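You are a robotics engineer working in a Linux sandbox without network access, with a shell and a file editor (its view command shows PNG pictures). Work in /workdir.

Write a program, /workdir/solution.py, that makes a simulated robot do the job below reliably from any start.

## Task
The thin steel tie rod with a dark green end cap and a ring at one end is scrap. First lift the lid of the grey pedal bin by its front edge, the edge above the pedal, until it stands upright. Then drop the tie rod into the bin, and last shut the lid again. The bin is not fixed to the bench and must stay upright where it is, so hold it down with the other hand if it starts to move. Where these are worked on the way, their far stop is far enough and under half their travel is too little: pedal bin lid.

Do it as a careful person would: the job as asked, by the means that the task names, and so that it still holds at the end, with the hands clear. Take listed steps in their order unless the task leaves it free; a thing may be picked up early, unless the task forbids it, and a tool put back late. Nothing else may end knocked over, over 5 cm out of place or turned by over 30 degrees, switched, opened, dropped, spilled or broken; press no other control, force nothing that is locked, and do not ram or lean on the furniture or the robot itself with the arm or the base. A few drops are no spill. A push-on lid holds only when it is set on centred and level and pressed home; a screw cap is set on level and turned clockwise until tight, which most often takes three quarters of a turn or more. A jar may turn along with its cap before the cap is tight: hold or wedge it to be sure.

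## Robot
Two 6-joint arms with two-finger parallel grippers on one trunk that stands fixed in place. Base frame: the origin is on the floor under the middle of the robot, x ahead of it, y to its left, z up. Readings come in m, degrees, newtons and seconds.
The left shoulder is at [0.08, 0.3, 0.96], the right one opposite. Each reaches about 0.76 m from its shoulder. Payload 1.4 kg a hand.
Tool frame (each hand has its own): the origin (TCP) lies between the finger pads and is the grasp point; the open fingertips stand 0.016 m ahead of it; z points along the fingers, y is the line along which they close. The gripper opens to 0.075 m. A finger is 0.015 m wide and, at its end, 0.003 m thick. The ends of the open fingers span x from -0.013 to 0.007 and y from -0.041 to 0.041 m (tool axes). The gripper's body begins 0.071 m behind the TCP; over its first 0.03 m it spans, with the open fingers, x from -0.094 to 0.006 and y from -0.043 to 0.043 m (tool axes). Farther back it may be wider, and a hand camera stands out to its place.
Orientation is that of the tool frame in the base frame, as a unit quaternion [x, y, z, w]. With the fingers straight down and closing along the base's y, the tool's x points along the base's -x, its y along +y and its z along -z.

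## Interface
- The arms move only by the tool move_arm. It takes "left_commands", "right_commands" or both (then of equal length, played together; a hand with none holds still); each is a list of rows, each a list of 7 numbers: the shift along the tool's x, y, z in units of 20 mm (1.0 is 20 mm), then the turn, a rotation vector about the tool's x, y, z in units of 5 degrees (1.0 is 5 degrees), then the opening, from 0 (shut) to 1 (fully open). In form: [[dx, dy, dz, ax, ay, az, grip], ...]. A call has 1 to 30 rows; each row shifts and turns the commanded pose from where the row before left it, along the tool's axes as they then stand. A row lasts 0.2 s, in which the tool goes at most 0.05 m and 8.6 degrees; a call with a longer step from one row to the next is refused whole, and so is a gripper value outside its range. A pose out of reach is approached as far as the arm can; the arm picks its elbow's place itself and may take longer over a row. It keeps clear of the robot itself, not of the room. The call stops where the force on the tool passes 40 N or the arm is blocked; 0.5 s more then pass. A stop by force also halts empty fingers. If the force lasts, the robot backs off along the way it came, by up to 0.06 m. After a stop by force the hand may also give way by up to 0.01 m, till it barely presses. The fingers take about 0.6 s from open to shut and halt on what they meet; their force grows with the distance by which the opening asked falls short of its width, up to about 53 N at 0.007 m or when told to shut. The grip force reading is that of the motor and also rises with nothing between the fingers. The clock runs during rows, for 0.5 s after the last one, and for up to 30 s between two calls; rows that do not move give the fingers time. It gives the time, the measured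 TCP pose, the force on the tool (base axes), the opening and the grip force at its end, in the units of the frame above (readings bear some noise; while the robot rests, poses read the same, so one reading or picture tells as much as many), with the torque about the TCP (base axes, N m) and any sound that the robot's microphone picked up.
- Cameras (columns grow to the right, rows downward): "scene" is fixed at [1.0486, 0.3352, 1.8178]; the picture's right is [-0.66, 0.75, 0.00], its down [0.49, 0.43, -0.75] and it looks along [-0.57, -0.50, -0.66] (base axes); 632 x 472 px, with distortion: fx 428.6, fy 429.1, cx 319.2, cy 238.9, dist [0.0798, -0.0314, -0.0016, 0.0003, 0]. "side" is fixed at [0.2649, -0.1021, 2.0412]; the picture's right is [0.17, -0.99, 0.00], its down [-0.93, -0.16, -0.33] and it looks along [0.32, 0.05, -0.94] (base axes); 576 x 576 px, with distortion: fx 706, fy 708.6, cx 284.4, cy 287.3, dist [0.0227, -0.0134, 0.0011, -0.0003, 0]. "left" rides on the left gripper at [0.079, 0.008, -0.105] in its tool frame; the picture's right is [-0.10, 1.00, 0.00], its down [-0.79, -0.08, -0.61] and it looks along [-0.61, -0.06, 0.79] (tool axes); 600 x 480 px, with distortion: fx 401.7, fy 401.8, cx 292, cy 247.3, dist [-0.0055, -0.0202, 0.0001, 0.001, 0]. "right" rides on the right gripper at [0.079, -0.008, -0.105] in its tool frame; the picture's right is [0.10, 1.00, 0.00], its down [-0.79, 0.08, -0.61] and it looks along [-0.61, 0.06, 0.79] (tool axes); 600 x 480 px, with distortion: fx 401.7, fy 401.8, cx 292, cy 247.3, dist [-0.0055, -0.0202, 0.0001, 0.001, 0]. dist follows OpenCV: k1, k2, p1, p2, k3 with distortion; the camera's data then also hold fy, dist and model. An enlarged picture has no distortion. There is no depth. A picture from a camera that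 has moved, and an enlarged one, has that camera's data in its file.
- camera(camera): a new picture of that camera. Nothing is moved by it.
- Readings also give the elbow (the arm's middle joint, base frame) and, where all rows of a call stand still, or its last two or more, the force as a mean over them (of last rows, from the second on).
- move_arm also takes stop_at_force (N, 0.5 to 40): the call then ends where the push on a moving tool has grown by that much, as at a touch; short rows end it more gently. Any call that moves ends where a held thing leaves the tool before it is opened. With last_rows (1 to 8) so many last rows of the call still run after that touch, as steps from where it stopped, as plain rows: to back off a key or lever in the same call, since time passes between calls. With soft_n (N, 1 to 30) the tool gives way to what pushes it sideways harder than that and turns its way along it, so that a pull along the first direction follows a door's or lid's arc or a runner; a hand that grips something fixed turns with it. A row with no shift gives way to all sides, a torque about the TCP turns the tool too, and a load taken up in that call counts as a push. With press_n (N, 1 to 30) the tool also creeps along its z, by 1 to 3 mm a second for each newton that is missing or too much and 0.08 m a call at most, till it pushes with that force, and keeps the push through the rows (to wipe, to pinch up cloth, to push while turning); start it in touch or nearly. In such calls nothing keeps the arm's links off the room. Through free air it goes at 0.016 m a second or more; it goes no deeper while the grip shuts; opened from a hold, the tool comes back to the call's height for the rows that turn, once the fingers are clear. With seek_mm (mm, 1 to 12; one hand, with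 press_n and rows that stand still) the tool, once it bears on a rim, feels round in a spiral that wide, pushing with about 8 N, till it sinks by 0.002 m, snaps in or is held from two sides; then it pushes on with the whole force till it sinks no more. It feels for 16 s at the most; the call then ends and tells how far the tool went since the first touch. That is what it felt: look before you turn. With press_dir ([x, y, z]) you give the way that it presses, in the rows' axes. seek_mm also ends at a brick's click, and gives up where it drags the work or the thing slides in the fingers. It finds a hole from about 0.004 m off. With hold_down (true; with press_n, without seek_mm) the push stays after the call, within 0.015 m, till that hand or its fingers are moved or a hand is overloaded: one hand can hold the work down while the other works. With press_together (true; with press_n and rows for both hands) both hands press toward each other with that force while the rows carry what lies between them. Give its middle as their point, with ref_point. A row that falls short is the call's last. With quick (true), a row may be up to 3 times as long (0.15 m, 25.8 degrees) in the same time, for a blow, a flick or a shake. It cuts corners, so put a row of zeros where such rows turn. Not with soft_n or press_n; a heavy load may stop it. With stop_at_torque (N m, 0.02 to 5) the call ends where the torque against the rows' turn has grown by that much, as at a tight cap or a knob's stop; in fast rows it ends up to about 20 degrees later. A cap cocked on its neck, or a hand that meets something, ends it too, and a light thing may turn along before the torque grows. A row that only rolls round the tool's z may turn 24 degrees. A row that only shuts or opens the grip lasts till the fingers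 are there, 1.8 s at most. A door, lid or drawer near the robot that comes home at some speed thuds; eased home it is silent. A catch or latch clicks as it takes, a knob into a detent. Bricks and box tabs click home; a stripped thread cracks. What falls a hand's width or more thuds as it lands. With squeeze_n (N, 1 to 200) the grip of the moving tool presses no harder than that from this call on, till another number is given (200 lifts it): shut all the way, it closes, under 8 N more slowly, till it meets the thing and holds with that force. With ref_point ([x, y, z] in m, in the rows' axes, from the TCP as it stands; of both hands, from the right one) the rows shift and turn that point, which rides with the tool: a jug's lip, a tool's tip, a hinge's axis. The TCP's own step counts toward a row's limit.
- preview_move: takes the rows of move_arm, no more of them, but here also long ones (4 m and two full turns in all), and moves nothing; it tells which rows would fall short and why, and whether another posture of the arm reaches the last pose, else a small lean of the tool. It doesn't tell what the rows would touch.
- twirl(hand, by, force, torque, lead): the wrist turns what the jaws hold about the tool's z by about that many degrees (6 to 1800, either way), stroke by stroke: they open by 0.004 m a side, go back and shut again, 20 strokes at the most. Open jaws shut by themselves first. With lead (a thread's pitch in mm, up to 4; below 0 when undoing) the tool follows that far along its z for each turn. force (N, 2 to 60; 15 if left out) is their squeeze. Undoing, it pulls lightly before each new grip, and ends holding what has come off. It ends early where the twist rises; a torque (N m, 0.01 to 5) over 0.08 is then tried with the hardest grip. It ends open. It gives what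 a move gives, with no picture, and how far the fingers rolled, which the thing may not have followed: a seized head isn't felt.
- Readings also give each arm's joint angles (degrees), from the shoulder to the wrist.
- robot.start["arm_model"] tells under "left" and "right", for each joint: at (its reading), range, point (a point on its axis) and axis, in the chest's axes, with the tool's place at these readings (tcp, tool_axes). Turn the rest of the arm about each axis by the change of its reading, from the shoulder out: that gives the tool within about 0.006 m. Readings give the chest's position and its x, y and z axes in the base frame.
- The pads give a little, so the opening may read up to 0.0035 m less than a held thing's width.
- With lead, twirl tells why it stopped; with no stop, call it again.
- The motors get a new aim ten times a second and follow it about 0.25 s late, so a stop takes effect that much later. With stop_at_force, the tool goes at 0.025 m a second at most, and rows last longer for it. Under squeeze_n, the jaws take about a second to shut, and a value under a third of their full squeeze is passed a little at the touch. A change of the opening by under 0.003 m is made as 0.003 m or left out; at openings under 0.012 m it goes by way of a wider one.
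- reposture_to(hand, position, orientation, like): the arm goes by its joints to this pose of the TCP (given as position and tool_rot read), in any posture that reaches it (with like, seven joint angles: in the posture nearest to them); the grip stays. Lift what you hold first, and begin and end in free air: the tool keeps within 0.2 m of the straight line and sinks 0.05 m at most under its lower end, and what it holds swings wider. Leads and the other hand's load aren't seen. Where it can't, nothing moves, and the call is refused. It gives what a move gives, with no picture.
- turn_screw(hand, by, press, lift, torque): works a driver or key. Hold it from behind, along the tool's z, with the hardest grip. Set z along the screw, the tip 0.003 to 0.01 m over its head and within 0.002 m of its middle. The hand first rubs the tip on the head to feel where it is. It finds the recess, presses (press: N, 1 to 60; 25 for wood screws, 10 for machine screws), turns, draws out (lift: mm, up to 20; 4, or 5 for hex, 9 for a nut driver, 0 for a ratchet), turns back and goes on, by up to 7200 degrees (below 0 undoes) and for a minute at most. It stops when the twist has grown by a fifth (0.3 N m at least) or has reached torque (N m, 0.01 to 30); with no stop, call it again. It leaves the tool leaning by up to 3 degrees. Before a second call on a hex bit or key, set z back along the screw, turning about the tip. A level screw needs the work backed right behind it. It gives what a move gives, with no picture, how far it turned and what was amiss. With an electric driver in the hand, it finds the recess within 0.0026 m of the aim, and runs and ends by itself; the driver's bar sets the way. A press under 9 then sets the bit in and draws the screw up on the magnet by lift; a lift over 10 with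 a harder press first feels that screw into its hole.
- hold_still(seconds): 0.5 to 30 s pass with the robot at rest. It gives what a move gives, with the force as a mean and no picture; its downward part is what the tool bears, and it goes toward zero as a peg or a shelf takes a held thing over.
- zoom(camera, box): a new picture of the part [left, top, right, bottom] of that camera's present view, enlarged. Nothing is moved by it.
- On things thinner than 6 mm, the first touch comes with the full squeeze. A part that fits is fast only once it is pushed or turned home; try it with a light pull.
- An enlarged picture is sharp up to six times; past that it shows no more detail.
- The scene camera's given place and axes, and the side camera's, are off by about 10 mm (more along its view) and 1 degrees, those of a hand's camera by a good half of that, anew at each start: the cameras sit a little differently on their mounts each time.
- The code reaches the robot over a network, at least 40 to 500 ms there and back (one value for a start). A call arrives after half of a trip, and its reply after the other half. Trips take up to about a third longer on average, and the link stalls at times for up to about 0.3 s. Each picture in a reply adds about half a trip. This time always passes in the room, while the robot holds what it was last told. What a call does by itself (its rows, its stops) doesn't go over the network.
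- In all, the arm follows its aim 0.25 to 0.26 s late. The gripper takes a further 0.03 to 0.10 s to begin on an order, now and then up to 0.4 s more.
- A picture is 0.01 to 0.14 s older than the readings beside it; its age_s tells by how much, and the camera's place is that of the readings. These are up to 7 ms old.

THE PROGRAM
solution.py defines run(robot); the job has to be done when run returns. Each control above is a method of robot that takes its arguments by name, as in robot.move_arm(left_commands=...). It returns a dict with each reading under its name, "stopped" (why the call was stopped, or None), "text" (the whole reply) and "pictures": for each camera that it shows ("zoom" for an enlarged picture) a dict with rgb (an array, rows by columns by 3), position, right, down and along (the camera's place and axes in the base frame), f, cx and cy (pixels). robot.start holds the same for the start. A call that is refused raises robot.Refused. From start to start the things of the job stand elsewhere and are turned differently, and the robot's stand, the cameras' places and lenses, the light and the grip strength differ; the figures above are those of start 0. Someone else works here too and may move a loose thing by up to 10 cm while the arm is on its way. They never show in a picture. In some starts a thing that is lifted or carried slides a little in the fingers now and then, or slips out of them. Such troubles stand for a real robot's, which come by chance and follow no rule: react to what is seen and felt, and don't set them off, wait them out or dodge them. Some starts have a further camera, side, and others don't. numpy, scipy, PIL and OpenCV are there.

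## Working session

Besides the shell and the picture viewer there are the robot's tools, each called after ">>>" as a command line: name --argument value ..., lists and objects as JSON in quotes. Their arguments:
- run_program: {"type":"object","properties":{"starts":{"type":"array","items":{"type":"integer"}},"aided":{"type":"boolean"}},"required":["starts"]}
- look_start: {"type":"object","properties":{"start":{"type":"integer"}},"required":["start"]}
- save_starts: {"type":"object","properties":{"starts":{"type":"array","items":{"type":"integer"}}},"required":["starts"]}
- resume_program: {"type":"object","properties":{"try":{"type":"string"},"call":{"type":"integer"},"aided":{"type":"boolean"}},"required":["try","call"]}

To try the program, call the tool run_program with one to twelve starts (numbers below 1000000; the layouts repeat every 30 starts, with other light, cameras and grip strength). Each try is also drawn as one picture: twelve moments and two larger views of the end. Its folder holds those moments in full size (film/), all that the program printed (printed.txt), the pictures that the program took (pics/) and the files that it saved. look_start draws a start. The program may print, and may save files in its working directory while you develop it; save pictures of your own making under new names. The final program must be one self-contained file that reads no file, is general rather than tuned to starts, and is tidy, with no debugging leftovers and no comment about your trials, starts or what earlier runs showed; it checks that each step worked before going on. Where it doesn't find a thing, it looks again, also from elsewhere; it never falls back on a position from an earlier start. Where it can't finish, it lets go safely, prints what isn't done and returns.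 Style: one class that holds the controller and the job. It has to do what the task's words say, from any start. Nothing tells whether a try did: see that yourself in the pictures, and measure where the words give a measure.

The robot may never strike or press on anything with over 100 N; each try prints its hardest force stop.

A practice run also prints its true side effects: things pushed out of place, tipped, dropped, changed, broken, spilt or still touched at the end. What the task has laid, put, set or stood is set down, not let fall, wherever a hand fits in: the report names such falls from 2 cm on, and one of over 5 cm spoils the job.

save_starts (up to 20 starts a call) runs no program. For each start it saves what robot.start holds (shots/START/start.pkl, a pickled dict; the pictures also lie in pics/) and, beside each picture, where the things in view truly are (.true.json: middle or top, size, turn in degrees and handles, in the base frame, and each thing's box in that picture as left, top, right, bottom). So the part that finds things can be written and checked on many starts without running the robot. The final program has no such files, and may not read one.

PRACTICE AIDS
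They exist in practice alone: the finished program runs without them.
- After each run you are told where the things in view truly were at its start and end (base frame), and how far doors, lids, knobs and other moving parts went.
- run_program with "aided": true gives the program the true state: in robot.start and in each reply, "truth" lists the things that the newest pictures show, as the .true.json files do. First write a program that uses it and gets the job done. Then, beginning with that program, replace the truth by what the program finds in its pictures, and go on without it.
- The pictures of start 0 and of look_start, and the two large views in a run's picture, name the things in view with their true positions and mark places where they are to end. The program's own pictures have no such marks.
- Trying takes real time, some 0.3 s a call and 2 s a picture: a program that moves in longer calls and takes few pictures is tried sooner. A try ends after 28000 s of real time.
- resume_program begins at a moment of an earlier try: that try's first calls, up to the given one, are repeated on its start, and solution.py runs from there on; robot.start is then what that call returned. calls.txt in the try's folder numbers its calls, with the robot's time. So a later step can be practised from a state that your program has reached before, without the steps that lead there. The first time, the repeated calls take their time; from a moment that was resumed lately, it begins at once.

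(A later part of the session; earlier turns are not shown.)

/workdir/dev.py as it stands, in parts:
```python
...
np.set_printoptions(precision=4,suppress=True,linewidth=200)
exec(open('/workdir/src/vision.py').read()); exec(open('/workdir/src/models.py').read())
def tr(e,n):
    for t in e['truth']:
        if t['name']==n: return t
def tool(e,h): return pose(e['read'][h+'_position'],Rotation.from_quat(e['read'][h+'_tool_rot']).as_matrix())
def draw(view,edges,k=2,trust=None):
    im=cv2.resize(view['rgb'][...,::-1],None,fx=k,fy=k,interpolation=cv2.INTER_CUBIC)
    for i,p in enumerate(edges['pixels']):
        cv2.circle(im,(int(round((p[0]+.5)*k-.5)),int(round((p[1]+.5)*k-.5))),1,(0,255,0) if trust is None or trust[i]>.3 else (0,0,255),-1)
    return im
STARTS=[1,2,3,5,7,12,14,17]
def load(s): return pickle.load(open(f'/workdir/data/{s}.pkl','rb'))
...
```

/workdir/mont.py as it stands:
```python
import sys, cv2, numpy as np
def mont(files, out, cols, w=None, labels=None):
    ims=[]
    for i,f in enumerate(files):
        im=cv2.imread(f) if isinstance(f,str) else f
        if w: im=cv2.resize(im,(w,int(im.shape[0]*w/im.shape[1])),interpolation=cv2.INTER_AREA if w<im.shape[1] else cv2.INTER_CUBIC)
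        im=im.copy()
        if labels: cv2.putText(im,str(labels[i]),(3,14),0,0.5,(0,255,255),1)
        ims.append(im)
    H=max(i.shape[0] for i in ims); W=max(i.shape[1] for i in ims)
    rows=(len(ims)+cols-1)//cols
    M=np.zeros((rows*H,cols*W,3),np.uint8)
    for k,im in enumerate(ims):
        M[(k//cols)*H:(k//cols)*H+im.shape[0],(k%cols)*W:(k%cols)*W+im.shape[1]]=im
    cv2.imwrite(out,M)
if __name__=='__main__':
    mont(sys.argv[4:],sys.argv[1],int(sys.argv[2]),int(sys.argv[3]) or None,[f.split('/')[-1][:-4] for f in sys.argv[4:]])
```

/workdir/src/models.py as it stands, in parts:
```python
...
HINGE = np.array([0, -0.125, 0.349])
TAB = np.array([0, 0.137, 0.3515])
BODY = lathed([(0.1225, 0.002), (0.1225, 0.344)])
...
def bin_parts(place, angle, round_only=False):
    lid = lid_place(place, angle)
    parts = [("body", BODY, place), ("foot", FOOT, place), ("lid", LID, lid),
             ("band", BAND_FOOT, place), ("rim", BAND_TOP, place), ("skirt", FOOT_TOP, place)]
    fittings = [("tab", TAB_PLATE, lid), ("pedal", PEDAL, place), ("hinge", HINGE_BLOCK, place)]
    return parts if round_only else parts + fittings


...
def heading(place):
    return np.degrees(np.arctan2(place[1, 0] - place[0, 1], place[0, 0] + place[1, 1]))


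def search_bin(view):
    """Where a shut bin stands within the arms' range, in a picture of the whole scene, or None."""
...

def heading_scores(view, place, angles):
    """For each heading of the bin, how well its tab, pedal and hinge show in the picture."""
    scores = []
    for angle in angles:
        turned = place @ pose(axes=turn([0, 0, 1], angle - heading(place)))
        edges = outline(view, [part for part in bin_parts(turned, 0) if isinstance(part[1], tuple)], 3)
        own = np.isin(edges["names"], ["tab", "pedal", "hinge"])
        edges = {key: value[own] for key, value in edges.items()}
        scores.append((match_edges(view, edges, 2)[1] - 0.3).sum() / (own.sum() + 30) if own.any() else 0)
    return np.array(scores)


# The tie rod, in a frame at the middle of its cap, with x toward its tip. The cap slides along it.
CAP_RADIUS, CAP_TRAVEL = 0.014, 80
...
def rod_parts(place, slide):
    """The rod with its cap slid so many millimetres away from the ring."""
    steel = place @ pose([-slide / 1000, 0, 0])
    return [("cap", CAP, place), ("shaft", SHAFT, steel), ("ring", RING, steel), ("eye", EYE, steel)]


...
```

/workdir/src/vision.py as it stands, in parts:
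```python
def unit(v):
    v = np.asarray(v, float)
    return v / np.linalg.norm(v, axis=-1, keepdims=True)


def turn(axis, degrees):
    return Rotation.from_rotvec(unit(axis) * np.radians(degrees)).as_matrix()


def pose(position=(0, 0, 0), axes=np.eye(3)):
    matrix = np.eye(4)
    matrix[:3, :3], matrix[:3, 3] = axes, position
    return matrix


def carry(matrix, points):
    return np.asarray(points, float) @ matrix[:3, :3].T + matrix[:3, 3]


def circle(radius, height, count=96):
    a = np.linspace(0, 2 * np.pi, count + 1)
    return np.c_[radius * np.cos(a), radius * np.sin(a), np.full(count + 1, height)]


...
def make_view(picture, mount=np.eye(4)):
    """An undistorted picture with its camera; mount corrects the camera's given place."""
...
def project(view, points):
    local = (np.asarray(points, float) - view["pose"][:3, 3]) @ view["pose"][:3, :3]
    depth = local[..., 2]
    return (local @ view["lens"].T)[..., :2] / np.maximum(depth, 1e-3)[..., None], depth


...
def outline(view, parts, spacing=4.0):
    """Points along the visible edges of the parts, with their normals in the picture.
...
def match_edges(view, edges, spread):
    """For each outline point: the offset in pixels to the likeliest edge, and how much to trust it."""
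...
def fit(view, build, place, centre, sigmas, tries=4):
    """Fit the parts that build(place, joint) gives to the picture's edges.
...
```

View /workdir/pics/m1.png

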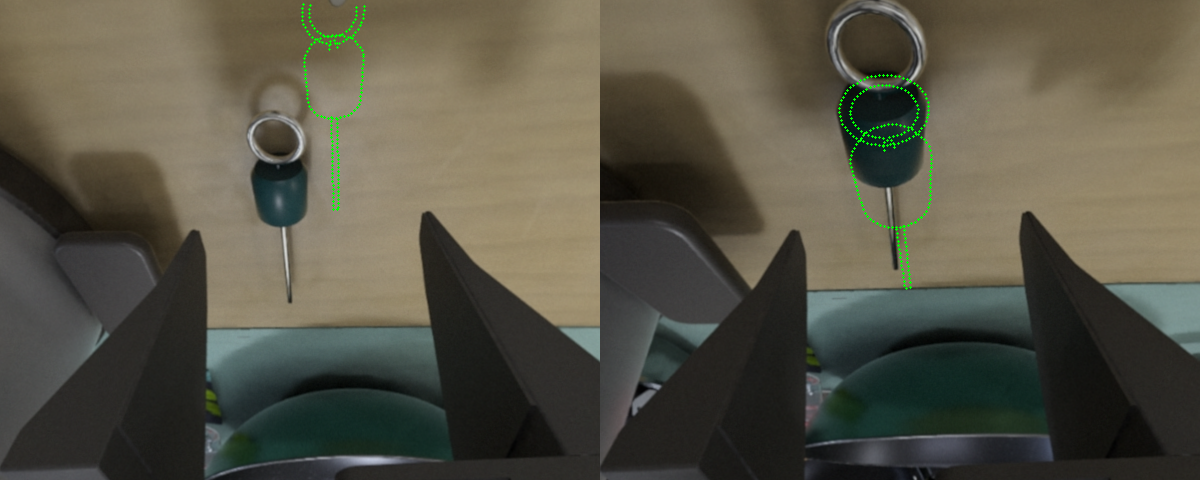

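```bash
cd /workdir && cat > t17.py <<'E'
from dev import *
for s in STARTS:
    D=load(s)
    for k in ('rodfar','rodnear'):
        r=D[k]['read']; T=tool(D[k],'left')
        print(s,k,r['clock'],r['left_joint angles'],r['left_position'],r['left_force'],r['stopped'],np.round(1000*(carry(T,[.079,.008,-.105])-D[k]['pic']['position']),1),D[k]['pic']['age_s'])
    print('   up',D['upgrip']['read']['right_joint angles'],D['upgrip']['read']['right_position'],D['upgrip']['read']['right_force'],D['upgrip']['read']['right_grip_width'])
E
python3 t17.py; cat runs/005_start12/calls.txt | tail -8
```

```text
1 rodfar 34.7 [26.5, 43.0, 0.0, 65.9, 60.9, 94.7, 26.0] [0.4648, 0.092, 0.8862] [2.9, -1.4, 1.3] None [-0.7  0.6 -1.8] 0.044
1 rodnear 36.0 [27.0, 43.0, 0.0, 84.8, 30.6, 100.5, 25.1] [0.4951, 0.0921, 0.8116] [-0.6, -1.0, 0.4] None [-0.2  0.6 -1.8] 0.024
   up [3.0, 7.4, 0.0, 49.4, 32.5, 93.5, 2.0] [0.5266, -0.2842, 1.365] [3.4, 2.3, 5.7] 0.005
2 rodfar 38.4 [23.9, 57.0, 0.0, 40.5, 71.3, 94.3, 23.1] [0.515, 0.0936, 0.8871] [-11.0, 5.5, -2.9] None [ 0.7  0.3 -1. ] 0.032
2 rodnear 40.0 [24.3, 53.1, 0.0, 66.7, 37.2, 99.8, 22.7] [0.5481, 0.0924, 0.8113] [3.7, -1.3, 1.2] None [ 0.4  0.3 -1. ] 0.028
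   up [2.8, 23.2, 0.0, 27.2, 40.5, 93.2, 0.5] [0.5736, -0.284, 1.3574] [-6.0, -0.3, -7.9] 0.0061
3 rodfar 37.4 [28.7, 65.8, 0.0, 24.9, 77.9, 95.1, 28.0] [0.51, 0.0468, 0.881] [2.7, -0.6, -0.6] None [ 1.   0.6 -0.7] 0.04
3 rodnear 38.7 [29.3, 59.4, 0.0, 56.8, 43.6, 101.4, 27.3] [0.5376, 0.0479, 0.8001] [2.5, 0.0, -2.6] None [1.9 0.  0.2] 0.034
   up [-5.6, 21.5, 0.0, 28.5, 37.1, 83.1, 1.3] [0.5665, -0.3281, 1.3765] [-4.3, 0.8, -0.1] 0.005
5 rodfar 36.8 [23.8, 58.9, 0.0, 36.8, 73.6, 94.2, 23.0] [0.5164, 0.0936, 0.8875] [-11.4, 5.5, -2.4] None [ 0.6 -0.  -1.1] 0.048
5 rodnear 38.3 [24.3, 52.8, 0.0, 67.6, 37.4, 99.7, 22.9] [0.5438, 0.0935, 0.8095] [7.2, -3.6, -1.7] None [ 0.1 -0.2 -0.7] 0.026
   up [2.5, 21.4, 0.0, 31.1, 40.1, 92.5, 1.1] [0.5721, -0.2838, 1.3477] [2.3, 0.7, 4.6] 0.005
7 rodfar 36.5 [26.3, 42.2, 0.0, 66.7, 60.4, 94.6, 25.7] [0.4647, 0.0936, 0.8883] [3.5, -0.3, 0.4] None [ 0.1  0.8 -1.4] 0.016
7 rodnear 37.9 [26.8, 42.8, 0.0, 86.0, 29.5, 100.6, 25.2] [0.4939, 0.0946, 0.8084] [0.7, 0.3, -0.4] None [-0.   0.9 -1.4] 0.023
   up [3.0, 6.0, 0.0, 50.9, 33.6, 92.2, 1.4] [0.5192, -0.2815, 1.3604] [-2.8, -0.1, 0.8] 0.005
12 rodfar 37.7 [28.7, 69.1, 0.0, 19.1, 74.7, 95.1, 28.3] [0.5338, 0.0334, 0.8798] [-7.4, 4.2, -3.7] None [ 1.2 -0.7  1.5] 0.045
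12 rodnear 39.1 [29.2, 60.5, 0.0, 54.5, 45.0, 101.6, 27.3] [0.5402, 0.0472, 0.8012] [14.0, -7.9, -2.8] None [-0.6  0.3 -3.1] 0.048
   up [-5.9, 23.7, 0.0, 26.1, 38.8, 84.2, 0.8] [0.5736, -0.3354, 1.3681] [0.8, -1.2, 2.1] 0.0051
14 rodfar 36.2 [23.6, 58.0, 0.0, 38.4, 72.8, 94.1, 23.3] [0.5157, 0.0947, 0.8877] [-9.9, 6.2, -2.0] None [ 0.3 -0.  -1.4] 0.028
14 rodnear 37.6 [24.3, 53.4, 0.0, 66.9, 37.9, 99.8, 22.5] [0.5438, 0.0944, 0.8071] [7.0, -3.7, 0.3] None [ 0.1 -0.4 -0.9] 0.034
   up [2.6, 20.4, 0.0, 31.3, 36.0, 91.7, 1.7] [0.5681, -0.2809, 1.3727] [3.4, 1.8, 8.4] 0.0049
17 rodfar 35.2 [23.9, 58.8, 0.0, 36.8, 73.6, 94.3, 23.2] [0.5164, 0.0928, 0.888] [-10.2, 5.0, -1.1] None [-0.1  0.3 -1.3] 0.023
17 rodnear 36.5 [24.3, 53.4, 0.0, 66.2, 38.5, 99.8, 22.8] [0.5447, 0.0937, 0.8101] [4.8, -2.1, 0.0] None [-0.5  0.4 -1.3] 0.032
   up [2.3, 21.6, 0.0, 30.1, 36.1, 92.1, 1.7] [0.5739, -0.2845, 1.3692] [-2.5, -0.3, -3.8] 0.0049
27 32.3 s zoom
28 32.5 s camera
29 33.6 s move_arm
30 33.7 s camera
31 37.7 s move_arm
32 37.8 s camera
33 39.1 s move_arm
34 39.3 s camera
```

```bash
cd /workdir && cat > solution.py <<'E'
import numpy as np
def run(robot):
    for i in range(8):
        r=robot.camera(camera='left'); p=r['pictures']['left']
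        print(r.get('clock'),r.get('left_joint angles'),r.get('left_position'),r.get('left_force'),p['position'],p['along'],p['age_s'])
    print(list(r.keys()), r['text'][:400])
    r=robot.hold_still(seconds=1); print(r['left_joint angles'],r['left_position'])
    r=robot.camera(camera='left')
    r=robot.move_arm(left_commands=[[0,0,0,0,0,0,0]]); print(r['left_grip_width'],r['left_gripper_force'],r['text'])
    for i in range(3):
        r=robot.hold_still(seconds=.5); print(r['left_grip_width'],r['left_gripper_force'])
E
```

```text
(no output)
```

>>> resume_program --try "005_start12" --call 31 --aided true

```text
start 12: the program ran to its end; ended at 46 s after 14 calls; force stops 0; side effects: none; picture: runs/006_start12/film.png
truly, at the start (base frame, m): pedal bin lid middle [0.6, -0.199, 1.113], turned to -0.0 degrees (shut 0.0, open 94.0); handle tie rod middle [0.572, 0.043, 0.764], turned -90.0 degrees; pedal bin middle [0.6, -0.2, 0.922], turned -180.0 degrees; tie rod end cap middle [0.545, 0.043, 0.764], slid to 0.0002 (shut 0.0, open 0.08); pedal middle [0.6, -0.05, 0.789], turned to -0.0 degrees (shut 0.0, open 6.0); wok handle middle [0.822, 0.33, 0.811], turned -74.0 degrees
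truly, at the end (base frame, m): pedal bin lid middle [0.6, -0.343, 1.225], turned to 91.5 degrees (shut 0.0, open 94.0); handle tie rod middle [0.572, 0.043, 0.764], turned -90.0 degrees; pedal bin middle [0.6, -0.2, 0.922], turned 180.0 degrees; tie rod end cap middle [0.545, 0.043, 0.764], slid to 0.0002 (shut 0.0, open 0.08); pedal middle [0.6, -0.05, 0.789], turned to -0.0 degrees (shut 0.0, open 6.0); patterned rag middle [0.831, -0.072, 0.752], its own corners [[0.763, -0.086, 0.755], [0.77, -0.05, 0.753], [0.894, -0.059, 0.753], [0.888, -0.095, 0.755]], 41% lying open; eye bolt middle [0.78, -0.205, 0.791], turned -90.0 degrees; speckled wok middle [0.887, 0.098, 0.794], turned -74.0 degrees; eye bolt middle [0.801, -0.188, 0.77], turned -90.0 degrees; screwdriver middle [0.892, 0.128, 0.773], turned 6.0 degrees; eye bolt middle [0.788, -0.238, 0.796], turned -90.0 degrees; wok handle middle [0.822, 0.33, 0.811], turned -74.0 degrees; screw middle [0.922, -0.081, 0.762], turned -91.0 degrees; thin round grip middle [0.865, -0.205, 0.791], turned -90.0 degrees; eye bolt middle [0.789, -0.288, 0.77], turned -90.0 degrees
truly, parts that move: pedal bin lid turns from 0 (shut) to 94 (open) degrees: -0 at the start, -0 to 91.5 on the way, 91.5 at the end; tie rod end cap slides from 0 (shut) to 80 (open) mm: 0.2 at the start, 0.2 to 0.2 on the way, 0.2 at the end; pedal turns from 0 (shut) to 6 (open) degrees: -0 at the start, -0 to -0 on the way, -0 at the end
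None None None None [0.4261 0.0474 0.9543] [ 0.812  -0.0969 -0.5755] 0.035
None None None None [0.4253 0.0474 0.954 ] [ 0.8106 -0.0968 -0.5776] 0.021
None None None None [0.4242 0.0482 0.9514] [ 0.8036 -0.0928 -0.5879] 0.034
None None None None [0.4222 0.0492 0.9478] [ 0.7929 -0.0871 -0.6031] 0.034
None None None None [0.4202 0.0504 0.9446] [ 0.7824 -0.0813 -0.6174] 0.033
None None None None [0.4212 0.0508 0.9317] [ 0.7696 -0.0734 -0.6343] 0.041
None None None None [0.4222 0.0498 0.9335] [ 0.7753 -0.0767 -0.627 ] 0.041
None None None None [0.4211 0.0504 0.9323] [ 0.7696 -0.0738 -0.6343] 0.04
['stopped', 'text', 'taken', 'truth', 'pictures'] taken
[28.7, 70.4, 0.0, 23.7, 74.1, 95.1, 28.3] [0.5212, 0.0409, 0.8466]
0.0 40.1 clock: 42.9
left_position: [0.5166, 0.0436, 0.8445]
left_tool_rot: [-0.001, 0.995, -0.006, 0.103]
left_force: [9.6, -4.9, -0.4]
left_mean force: [6.57, -3.36, -0.67]
left_ft_torque: [0.07, 0.06, -0.02]
left_grip_width: 0.0
left_gripper_force: 40.1
left_joint angles: [28.6, 69.4, 0.0, 26.1, 73.8, 95.0, 28.3]
left_elbow: [0.2942, 0.1719, 1.053]
right_position: [0.5287, -0.3354, 1.3615]
right_tool_rot: [0.012, 0.709, 0.009, 0.705]
right_force: [0.0, 1.4, -0.7]
right_mean force: [-0.05, 0.11, -0.12]
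right_ft_torque: [-0.01, 0.01, 0.02]
right_grip_width: 0.0751
right_gripper_force: 0.0
right_joint angles: [-6.8, 8.9, 0.0, 47.4, 34.1, 83.4, 1.7]
right_elbow: [0.1199, -0.3071, 1.221]
left joints allow a turn about the tool's z of: [10.0, -90.0]
chest position: [-0.0001, -0.0001, 0.9599]
chest axes: [[1.0, 0.0, 0.0], [0.0, 1.0, 0.0], [0.0, 0.0, 1.0]]
0.0 39.3
0.0 38.3
0.0 39.2
```

```bash
cd /workdir && ls runs/006_start12/pics | tail -24; cat runs/006_start12/calls.txt | tail -16; cat > t18.py <<'E'
from dev import *
import glob
fs=sorted(glob.glob('runs/006_start12/pics/*left.png'))[-9:]
ims=[]
for f in fs:
    p=json.load(open(f[:-4]+'.json')); p['rgb']=cv2.imread(f)[...,::-1]
    v=make_view(p); ims.append(draw(v,outline(v,rod_parts(pose([.545,.043,.764]),0)),1))
mont(ims,'pics/m1.png',3,500,[f[-12:] for f in fs])
E
python3 t18.py
```

```text
039_left.json
039_left.png
040_left.json
040_left.png
041_left.json
041_left.png
042_left.json
042_left.png
043_left.json
043_left.png
044_left.json
044_left.png
045_left.json
045_left.png
046_left.json
046_left.png
048_left.json
048_left.png
30 33.7 s camera
31 37.7 s move_arm
32 37.8 s camera
33 38.0 s camera
34 38.2 s camera
35 38.4 s camera
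36 38.6 s camera
37 39.3 s camera
38 39.5 s camera
39 39.7 s camera
40 41.4 s hold_still
41 41.6 s camera
42 42.9 s move_arm
43 44.0 s hold_still
44 45.1 s hold_still
45 46.2 s hold_still
```

View /workdir/pics/m1.png

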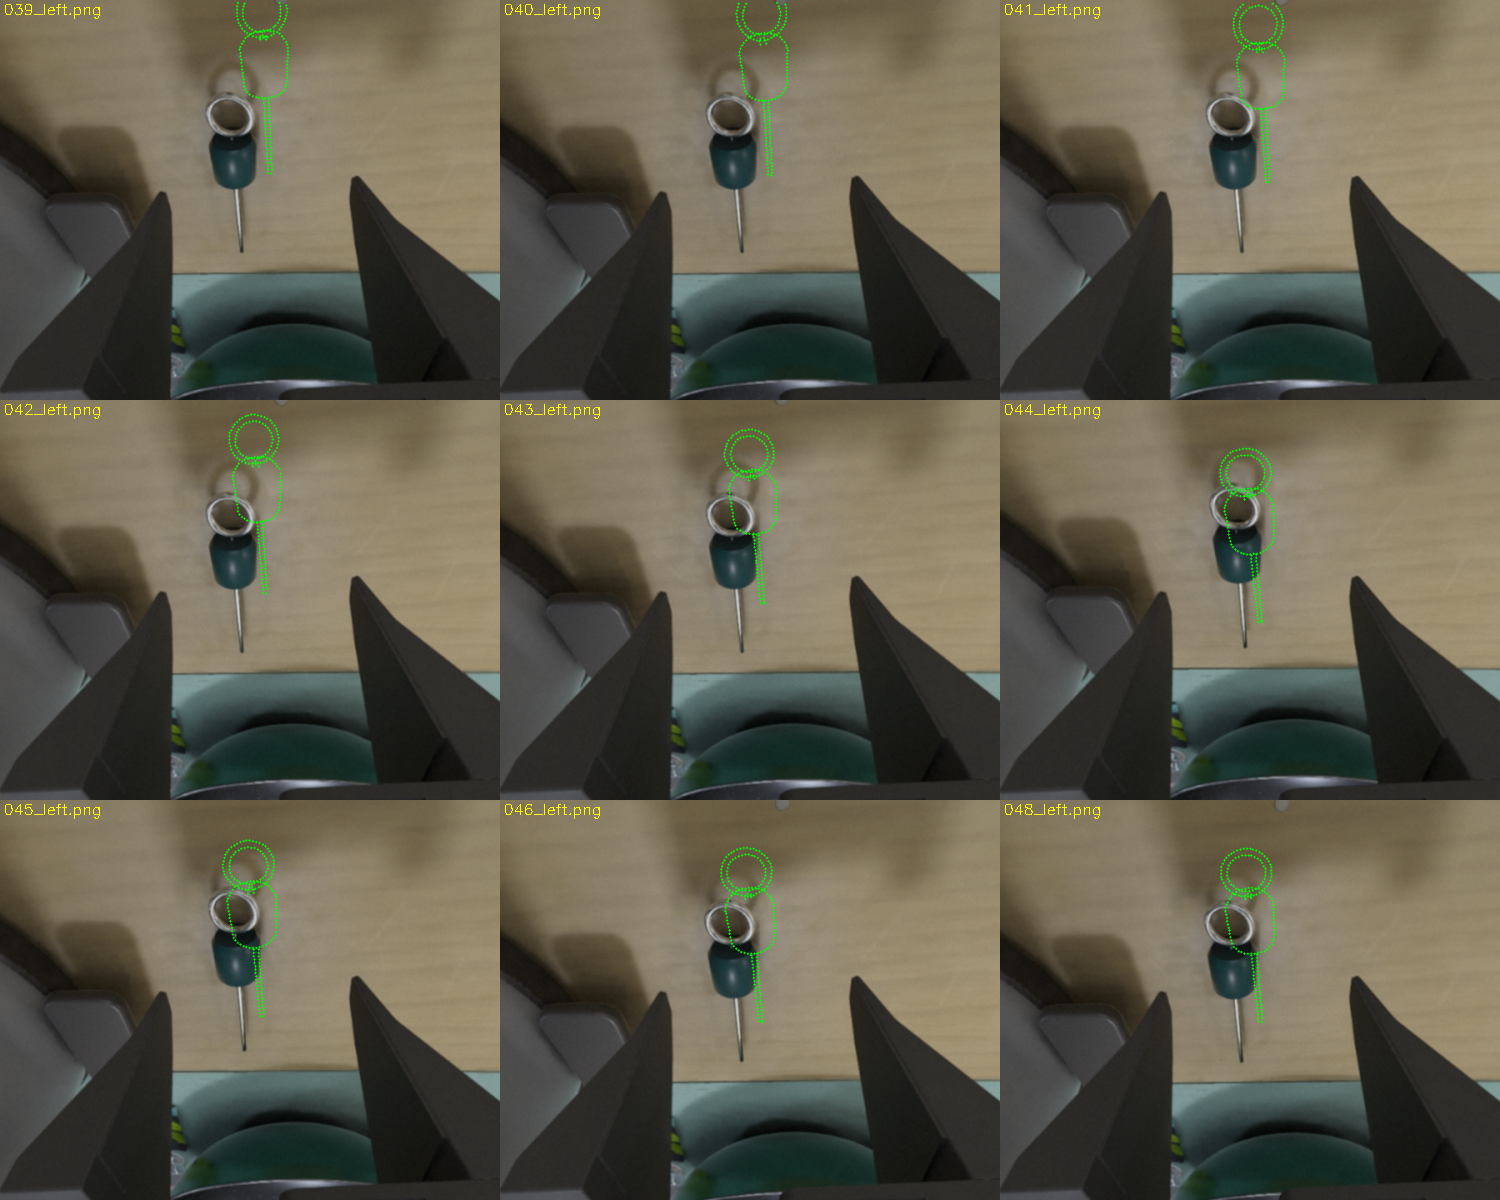

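```bash
cd /workdir && cat > src/arm.py <<'E'
# Balls that cover the gripper's body and its camera (tool frame; x, y, z, radius), and those of one shut finger.
HAND_BALLS = np.array([[-0.044, -0.062, -0.088, 0.027], [-0.044, 0.062, -0.088, 0.027], [-0.07, 0, -0.088, 0.03],
                       [-0.018, 0, -0.088, 0.03], [-0.044, 0, -0.13, 0.04], [0.079, 0, -0.105, 0.016],
                       [0.04, 0, -0.115, 0.016]])
FINGER_BALLS = np.array([[-0.002, 0.002, 0.008, 0.009], [-0.009, 0.005, -0.015, 0.017], [-0.025, 0.01, -0.048, 0.03]])
FOREARM_RADIUS = 0.04
LEAST_BEND = 14


def make_arm(start, hand):
    """The arm's joints in the base frame, with limits that keep it off its stops and short of full stretch."""
    model = start["arm_model"][hand]
    joints = [index for index, (low, high) in enumerate(model["range"]) if high > low]
    at, limits, points, axes = (np.array(model[key], float)[joints] for key in ("at", "range", "point", "axis"))
    chest = pose(start["chest position"], np.transpose(start["chest axes"]))
    limits += [5, -5]
    bend = np.degrees(np.arccos(unit(points[2] - points[1]) @ unit(points[3] - points[2])))
    limits[2, 0] = at[2] - bend + LEAST_BEND
    tool = pose(model["tcp"], Rotation.from_matrix(np.transpose(model["tool_axes"])).as_matrix())
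    return {"joints": joints, "at": at, "low": limits[:, 0], "high": limits[:, 1], "points": carry(chest, points),
            "axes": unit(axes) @ chest[:3, :3].T, "tool": chest @ tool}


def posture(arm, angles):
    """For rows of joint angles: the tool's poses, and the joints' points and axes."""
    turns = np.radians(angles - arm["at"])[..., None] * arm["axes"]
    turns = Rotation.from_rotvec(turns.reshape(-1, 3)).as_matrix().reshape(turns.shape + (3,))
    links = np.tile(np.eye(4), turns.shape[:2] + (1, 1))
    links[..., :3, :3] = turns
    links[..., :3, 3] = arm["points"] - np.einsum("njab,jb->nja", turns, arm["points"])
    for joint in range(1, len(arm["at"])):
        links[:, joint] = links[:, joint - 1] @ links[:, joint]
    points, axes = (np.einsum("njab,jb->nja", links[..., :3, :3], arm[key]) for key in ("points", "axes"))
    return links[:, -1] @ arm["tool"], points + links[..., :3, 3], axes


def solve(arm, goals):
    """The joint angles for each pose of the tool, and whether the arm reaches it."""
    goals = np.asarray(goals)
    angles = np.tile((arm["low"] + arm["high"]) / 2, (len(goals), 1))
    for _ in range(40):
        tools, points, axes = posture(arm, angles)
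        twist = Rotation.from_matrix(goals[:, :3, :3] @ tools[:, :3, :3].transpose(0, 2, 1)).as_rotvec()
        error = np.c_[goals[:, :3, 3] - tools[:, :3, 3], 0.2 * twist]
        slopes = np.concatenate([np.cross(axes, tools[:, None, :3, 3] - points), 0.2 * axes], axis=2)
        step = np.linalg.solve(slopes @ slopes.transpose(0, 2, 1) + 1e-4 * np.eye(6), slopes @ error[..., None])[..., 0]
        step *= 20 / np.maximum(np.abs(step).max(axis=1, keepdims=True), np.radians(20))
        angles = np.clip(angles + step, arm["low"], arm["high"])
    return angles, np.linalg.norm(error, axis=1) < 0.001


def hand_balls(opening):
    finger = FINGER_BALLS + [0, opening / 2, 0, 0]
    return np.vstack([HAND_BALLS, finger, finger * [1, -1, 1, 1]])


def gap(points, solid, place):
    """How far the points at least are from the solid; below zero inside it."""
    planes = solid[1] @ np.linalg.inv(place)
    return (points @ planes[:, :3].T + planes[:, 3]).max(axis=-1)


def pointing(direction, pitch, roll=0):
    """Tool axes with the fingers along the direction's heading and pitched down, the camera below unless rolled."""
    yaw = np.degrees(np.arctan2(direction[1], direction[0]))
    return turn([0, 0, 1], yaw) @ turn([0, 1, 0], 90 + pitch) @ turn([0, 0, 1], roll)
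E
sed -i "s#exec(open('/workdir/src/models.py').read())#exec(open('/workdir/src/models.py').read()); exec(open('/workdir/src/arm.py').read())#" dev.py
cat > t19.py <<'E'
from dev import *
import time
S=pickle.load(open('shots/0/start.pkl','rb'))
for h in('left','right'):
    arm=make_arm(S,h); rng=np.random.default_rng(0)
    q=rng.uniform(arm['low'],arm['high'],(2000,6)); q[:,0]=rng.uniform(-70,70,2000)
    T=posture(arm,q)[0]; ok=(T[:,0,3]>.25)&(T[:,2,3]>.75); T=T[ok]; q=q[ok]
    t=time.time(); a,r=solve(arm,T); print(h,len(T),r.mean(),(np.abs(a-q).max(1)<1).mean(),time.time()-t,arm['low'],arm['high'])
    print(q[~r][:8])
ims=[]
for s,k in((2,'half_side'),(7,'half_scene'),(12,'up_side'),(14,'up_scene'),(17,'half_scene'),(3,'up_scene')):
    D=load(s); e=D[k]; v=make_view(e['pic']); T=tool(e,'right'); B=hand_balls(e['read']['right_grip_width'])
    arm=make_arm(pickle.load(open(f'shots/{s}/start.pkl','rb')),'right'); J=posture(arm,np.array(e['read']['right_joint angles'])[None,arm['joints']])[1][0]
    P=np.vstack([carry(T,B[:,:3]),J[2:]]); R=np.r_[B[:,3],[.04]*4]
    px,d=project(v,P); im=cv2.resize(v['rgb'][...,::-1],None,fx=1.2,fy=1.2)
    for p,z,r in zip(px*1.2,d,R): cv2.circle(im,tuple(p.astype(int).tolist()),int(1.2*r*v['lens'][0,0]/z),(0,255,0),1)
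    ims.append(im)
mont(ims,'pics/m1.png',3)
E
python3 t19.py
```

```text
left 739 0.986468200270636 0.986468200270636 0.15787863731384277 [-143.      -83.       27.7703  -83.        7.     -113.    ] [168. 113. 170.  83. 173. 113.]
[[   6.9161   59.9813  105.0899   72.222   142.4317 -112.3811]
 [ -67.6478   57.3144  106.78     78.199     8.9324   48.8412]
 [ -21.2709   74.0901   56.097   -81.3087  171.1016  110.9381]
 [ -14.122    74.6751   63.1788   49.7969   16.578   109.8002]
 [ -61.8537   66.5016   82.7675   71.4399   20.2464   95.832 ]
 [ -46.3538    0.1756  120.269    50.9381   26.2285  111.9801]
 [ -59.8241   33.8553  163.0233   30.2766    8.1478   55.4507]
 [ -53.4235   23.4556  163.006    42.0393   10.9423   79.2055]]
right 738 0.986449864498645 0.986449864498645 0.1615760326385498 [-143.      -83.       27.7741  -83.        7.     -113.    ] [168. 113. 170.  83. 173. 113.]
[[   6.9161   59.9813  105.0917   72.222   142.4317 -112.3811]
 [ -67.6478   57.3144  106.7817   78.199     8.9324   48.8412]
 [ -21.2709   74.0901   56.1001  -81.3087  171.1016  110.9381]
 [ -14.122    74.6751   63.1817   49.7969   16.578   109.8002]
 [ -61.8537   66.5016   82.7699   71.4399   20.2464   95.832 ]
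 [ -46.3538    0.1756  120.2704   50.9381   26.2285  111.9801]
 [ -59.8241   33.8553  163.0234   30.2766    8.1478   55.4507]
 [ -53.4235   23.4556  163.0062   42.0393   10.9423   79.2055]]
```

View /workdir/pics/m1.png

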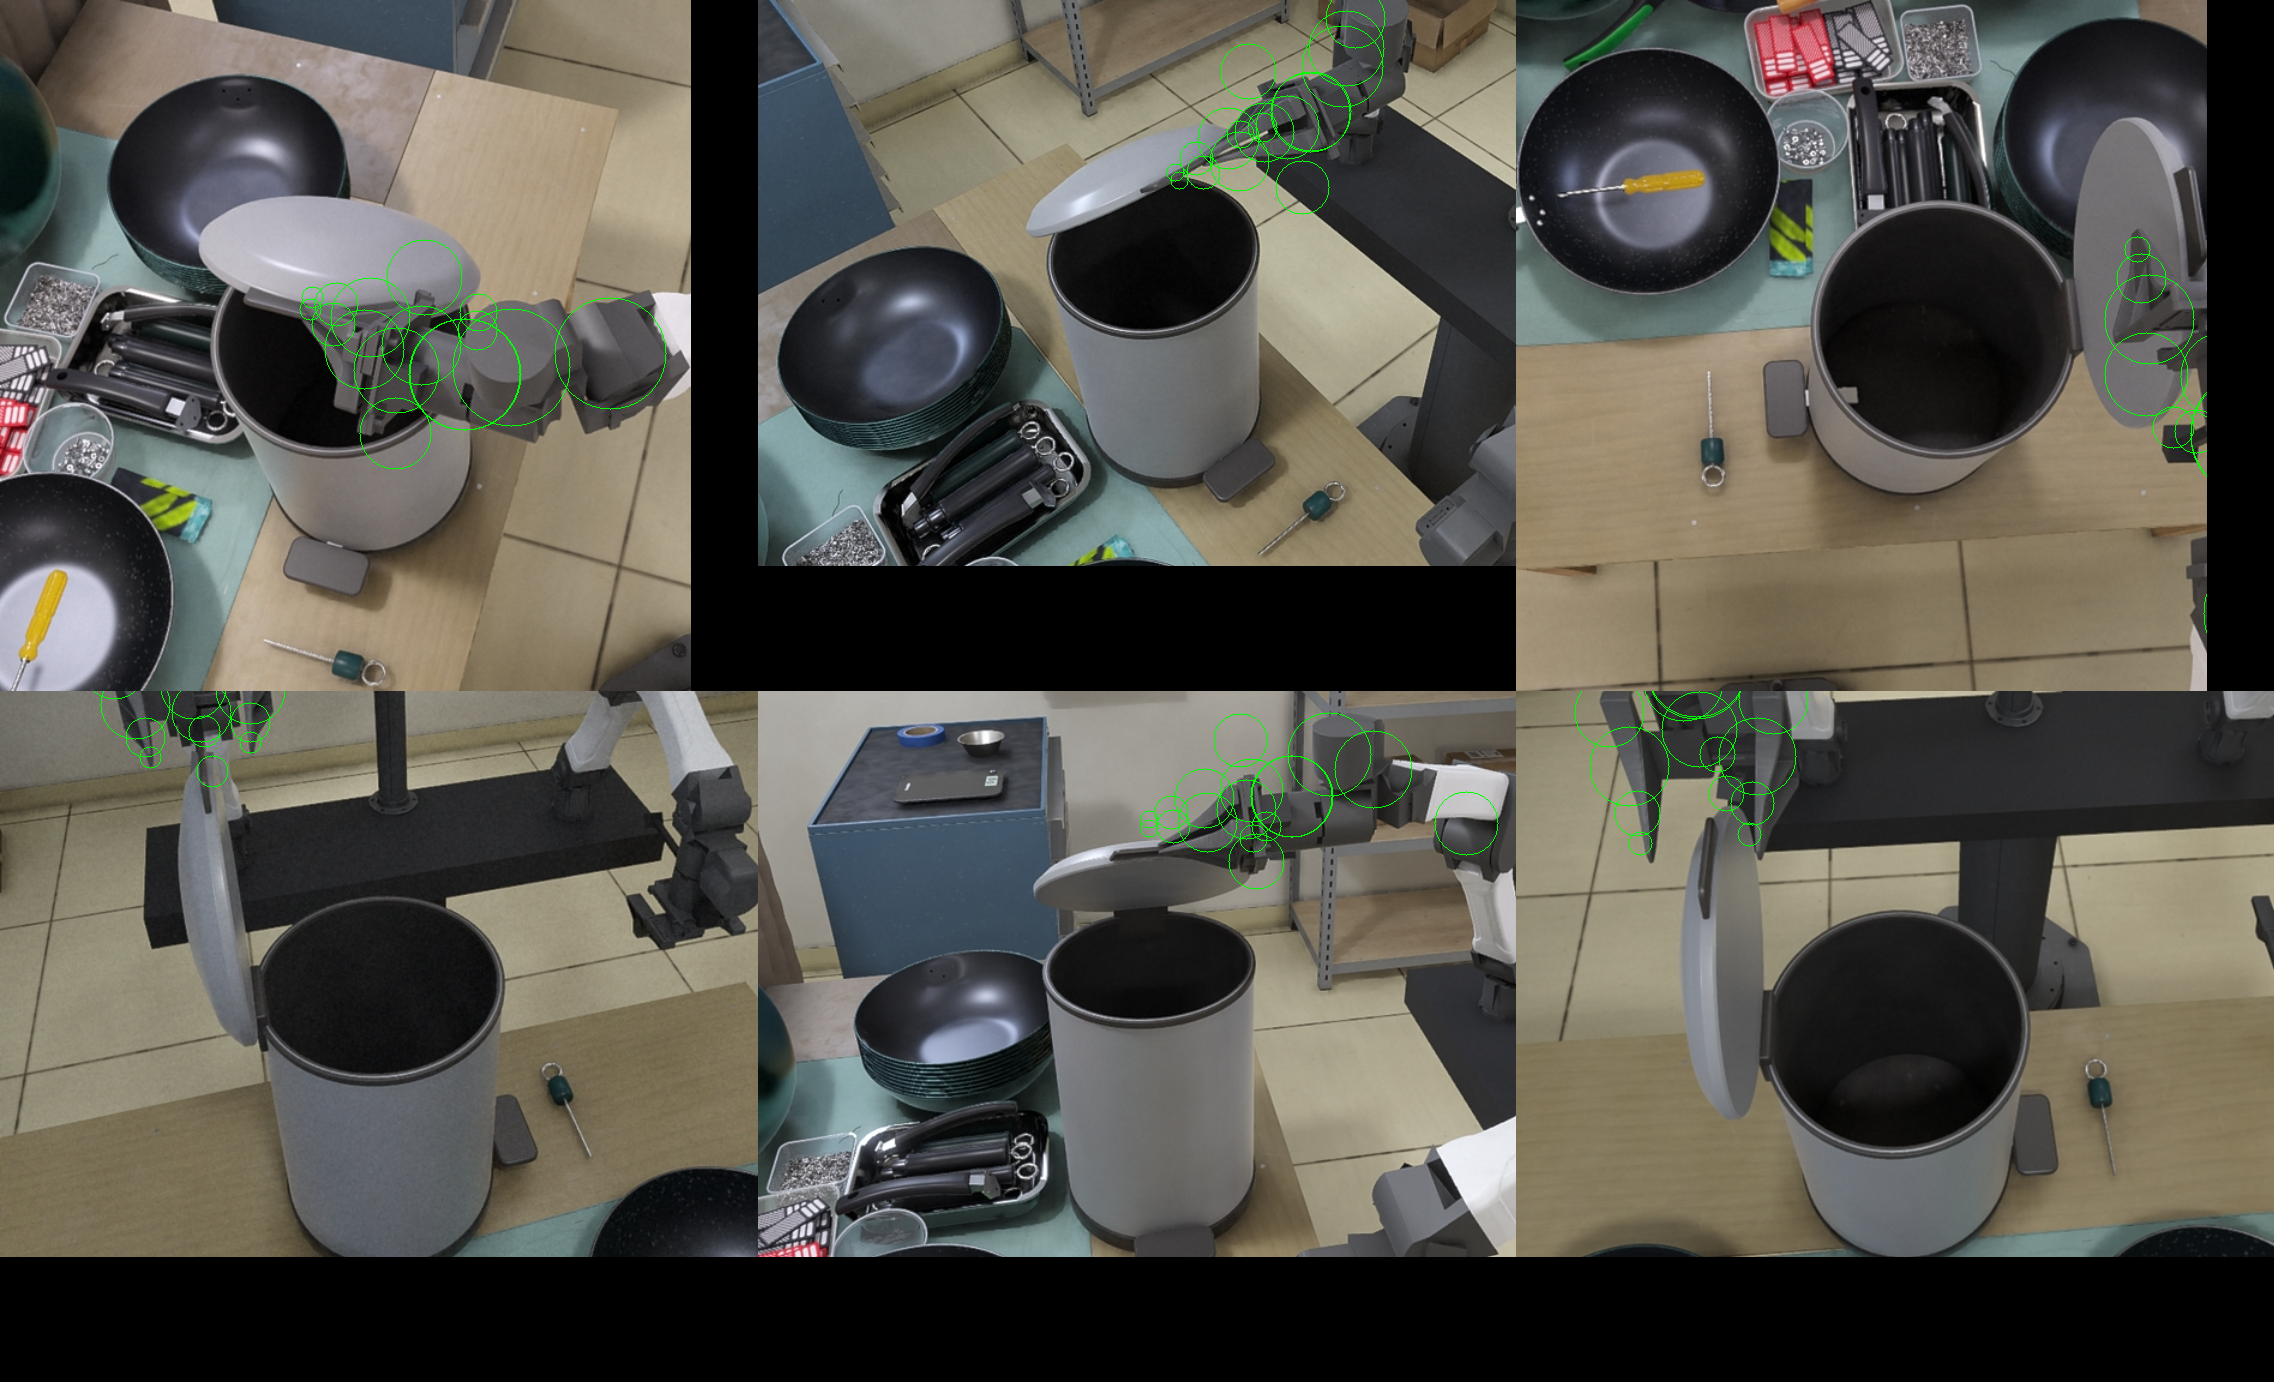

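```bash
cd /workdir && python3 - <<'E'
a=open('src/arm.py').read()
a=a.replace("[[-0.044, -0.062, -0.088, 0.027], [-0.044, 0.062, -0.088, 0.027],","[[-0.044, -0.048, -0.088, 0.027], [-0.044, 0.048, -0.088, 0.027],")
i=a.index('def solve'); j=a.index('def hand_balls')
a=a[:i]+'''def solve(arm, goals, seed=None):
    """The joint angles that come nearest to each pose of the tool, and by how much they miss it."""
    angles = np.tile((arm["low"] + arm["high"]) / 2 if seed is None else seed, (len(goals), 1))
    for _ in range(40):
        tools, points, axes = posture(arm, angles)
        twist = Rotation.from_matrix(goals[:, :3, :3] @ tools[:, :3, :3].transpose(0, 2, 1)).as_rotvec()
        error = np.c_[goals[:, :3, 3] - tools[:, :3, 3], 0.2 * twist][..., None]
        slopes = np.concatenate([np.cross(axes, tools[:, None, :3, 3] - points), 0.2 * axes], axis=2)
        for _ in range(2):
            step = np.linalg.solve(slopes @ slopes.transpose(0, 2, 1) + 1e-4 * np.eye(6), slopes @ error)[..., 0]
            slopes[np.where(step < 0, angles <= arm["low"], angles >= arm["high"])] = 0
        step *= 20 / np.maximum(np.abs(step).max(axis=1, keepdims=True), np.radians(20))
        angles = np.clip(angles + step, arm["low"], arm["high"])
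    return angles, np.linalg.norm(error, axis=(1, 2))


'''+a[j:]
open('src/arm.py','w').write(a)
E
cat > src/head.py <<'E'
"""Lift the pedal bin's lid by its front edge, drop the tie rod into the bin and shut the lid again.

Things are found by fitting models of their shapes to the edges in the pictures: roughly with the fixed cameras,
then closely with the camera of the hand that takes them. Poses are 4 x 4 matrices, in metres; angles are in degrees.
"""
from itertools import product

import cv2
import numpy as np
from scipy.spatial import ConvexHull
from scipy.spatial.transform import Rotation

HANDS = ("left", "right")
E
cat >> src/models.py <<'E'
E
python3 - <<'E'
m=open('/workdir/src/models.py').read()
i=m.index('def heading_scores'); j=m.index('# The tie rod, in a frame')
m=m[:i]+'''def support(view, parts, names):
    """How much of the named parts' outline lies on edges in the picture, less the share that chance gives."""
    edges = outline(view, [part for part in parts if isinstance(part[1], tuple)], 3)
    edges = {key: value[np.isin(edges["names"], names)] for key, value in edges.items()}
    count = len(edges["names"])
    return (match_edges(view, edges, 2)[1] - 0.3).sum() / (count + 30) if count else 0


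def fit_shut_bin(view, place):
    """The place and heading of the shut bin that stands at about that place, or None if the picture isn't clear."""
    middle = carry(place, [0, 0, 0.2])
    place = fit(view, lambda place, _: bin_parts(place, 0, True), place, middle, [0.008, 0.008, 0.008, 1, 1, 0, 0])[0]
    turned = [place @ pose(axes=turn([0, 0, 1], angle)) for angle in range(0, 360, 3)]
    scores = [support(view, bin_parts(place, 0), ["tab", "pedal", "hinge"]) for place in turned]
    place, _, seen = fit(view, lambda place, _: bin_parts(place, 0), turned[np.argmax(scores)], middle,
                         [0.004, 0.004, 0.004, 0.7, 0.7, 3, 0])
    return place if max(scores) > 0.15 and seen.get("all", 0) > 0.55 else None


def fit_bin_and_lid(view, place):
    """The bin's place and its lid's angle in a picture by the camera that saw it at that place, or None."""
    foot = place[:3, 3]
    place = fit(view, lambda place, _: [part for part in bin_parts(place, 0) if part[0] not in ("lid", "tab")],
                place, foot, [0.012, 0.012, 0.001, 0.5, 0.5, 3, 0])[0]
    angles = range(0, 97, 2)
    angle = angles[np.argmax([support(view, bin_parts(place, angle), ["lid", "tab"]) for angle in angles])]
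    place, change, seen = fit(view, lambda place, more: bin_parts(place, angle + more), place, foot,
                              [0.003, 0.003, 0.001, 0.3, 0.3, 1.5, 2], tries=2)
    return (place, angle + change, seen) if min(seen.get("all", 0), seen.get("lid", 0)) > 0.4 else None


def tab_pose(side, slant, back=0.0, inward=0.0, up=0.0, dip=0):
    """The tool at one end of the lid's tab, in the bin's frame: fingers along the hinge, one over and one under it."""
    axes = pointing([side * np.cos(np.radians(slant)), -np.sin(np.radians(slant))], dip, 90 * side)
    return pose([-side * (0.035 + back - 0.001 * min(slant, 0)), TAB[1] - inward, TAB[2] + up], axes)


'''+m[j:]
m=m.replace("TAB = np.array([0, 0.137, 0.3515])","TAB = np.array([0, 0.1385, 0.352])")
open('/workdir/src/models.py','w').write(m)
E
cat > t20.py <<'E'
from dev import *
import time
print(tab_pose(1,0),tab_pose(-1,10),sep='\n')
for s in STARTS:
    D=load(s); S=pickle.load(open(f'shots/{s}/start.pkl','rb'))
    for c in('scene','side'):
        t=time.time(); p=search_bin(make_view(S['pictures'][c])); p=fit_shut_bin(make_view(D['shut_'+c]['pic']),p); t1=time.time()-t
        C=np.array(tr(D['shut_side'],'pedal bin')['centre'])*[1,1,0]+[0,0,.75]
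        out=f"{s} {c} {np.round(1000*(carry(p,[0,0,.35])-C-[0,0,.35]))} {heading(p):.1f} {t1:.1f}s"
        for k in('shut_','half_','up_'):
            t=time.time(); r=fit_bin_and_lid(make_view(D[k+c]['pic']),p); true=tr(D[k+c],'pedal bin lid')['now']
            out+=f" | {true:.1f} "+(f"{r[1]-true:+.1f} d{1000*np.linalg.norm(r[0][:3,3]-p[:3,3]):.0f} {heading(r[0])-heading(p):+.1f} {r[2]['all']:.2f} {r[2]['lid']:.2f}" if r else 'None')
        print(out,f'{time.time()-t:.1f}')
E
python3 t20.py
```

```text
[[ 0.     -0.      1.     -0.035 ]
 [ 1.      0.      0.      0.1385]
 [-0.      1.      0.      0.352 ]
 [ 0.      0.      0.      1.    ]]
[[-0.1736 -0.     -0.9848  0.035 ]
 [ 0.9848 -0.     -0.1736  0.1385]
 [-0.     -1.      0.      0.352 ]
 [ 0.      0.      0.      1.    ]]
1 scene [  8. -19.  14.] 0.4 5.8s | -0.0 +0.0 d0 -0.0 0.69 0.90 | 40.2 -0.2 d0 -0.8 0.78 0.86 | 90.8 +0.9 d0 -0.5 0.52 0.65 1.2
1 side [-0. -2. -5.] -0.2 5.5s | -0.0 +1.4 d0 +0.0 0.80 0.78 | 40.2 -0.3 d1 -0.2 0.61 0.82 | 90.8 -0.1 d0 -0.1 0.81 0.77 1.4
2 scene [  8. -19. -19.] -0.1 5.7s | -0.0 +0.1 d0 +1.9 0.57 0.81 | 40.7 +2.0 d1 +1.5 0.62 0.56 | 90.7 None 1.0
2 side [ 0.  2. -8.] 0.2 6.2s | -0.0 +0.7 d0 +0.1 0.74 0.84 | 40.7 +0.5 d0 -0.1 0.72 0.71 | 90.7 +0.2 d0 -0.1 0.77 0.73 1.5
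3 scene [9. 3. 9.] -0.4 5.6s | -0.0 +0.6 d0 -0.1 0.78 0.87 | 39.2 +0.6 d0 +0.0 0.78 0.83 | 88.8 +0.1 d1 -0.1 0.79 0.72 1.4
3 side [ 7.  3. -0.] -0.4 5.8s | -0.0 None | 39.3 +0.8 d1 +0.3 0.69 0.68 | 88.8 -71.0 d0 +0.1 0.69 0.51 1.2
5 scene [-19.   7. -24.] -0.4 5.6s | -0.0 -0.0 d0 -0.0 0.70 0.92 | 41.0 +0.6 d0 +0.1 0.81 0.87 | 90.4 -0.0 d2 +0.5 0.66 0.72 1.2
5 side [ 4. -7. 12.] 0.0 5.9s | -0.0 +1.4 d0 +0.0 0.74 0.71 | 41.1 +0.6 d0 -0.4 0.67 0.73 | 90.4 -0.8 d2 +0.4 0.78 0.71 1.4
7 scene [-30.  -5.  -1.] 0.6 4.9s | -0.0 +0.2 d0 -0.1 0.72 0.86 | 39.6 +0.0 d0 -0.5 0.79 0.67 | 89.5 +0.2 d3 +0.9 0.78 0.83 1.2
7 side [8. 2. 1.] -0.3 6.1s | -0.0 -0.6 d0 -0.1 0.81 0.89 | 39.6 +0.0 d1 -0.4 0.66 0.83 | 89.5 +0.4 d2 +0.5 0.81 0.74 1.5
12 scene [-1.  7. -5.] 0.4 5.0s | -0.0 +0.0 d0 +0.1 0.77 0.93 | 40.6 -0.1 d1 -0.1 0.76 0.79 | 91.5 -0.3 d1 +0.0 0.73 0.74 1.2
12 side [ 7. -0.  5.] -0.2 6.1s | -0.0 +0.5 d2 -0.6 0.74 0.75 | 40.6 +0.6 d2 -0.2 0.52 0.83 | 91.5 +0.2 d1 -0.4 0.78 0.76 1.4
14 scene [-2.  3. 15.] 0.6 5.3s | -0.0 -0.1 d0 +0.0 0.78 0.91 | 39.8 +0.2 d0 +0.3 0.79 0.91 | 90.1 +0.6 d1 +0.2 0.77 0.55 1.2
14 side [ 1. -7. -6.] -0.0 5.7s | -0.0 +0.3 d3 -0.7 0.76 0.76 | 39.8 -1.9 d7 -0.4 0.43 0.48 | 90.1 +0.2 d1 +0.0 0.75 0.73 1.3
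17 scene [-16.   5. -21.] 0.2 4.6s | -0.0 +0.1 d6 -0.4 0.78 0.84 | 39.8 -0.2 d2 -0.2 0.75 0.73 | 90.8 -1.3 d1 -0.2 0.74 0.80 1.2
17 side [-4.  3.  7.] -0.3 6.0s | -0.0 +0.6 d0 +0.3 0.76 0.88 | 39.8 -1.5 d6 +1.7 0.53 0.70 | 90.8 +0.4 d0 +0.1 0.76 0.65 1.4
```

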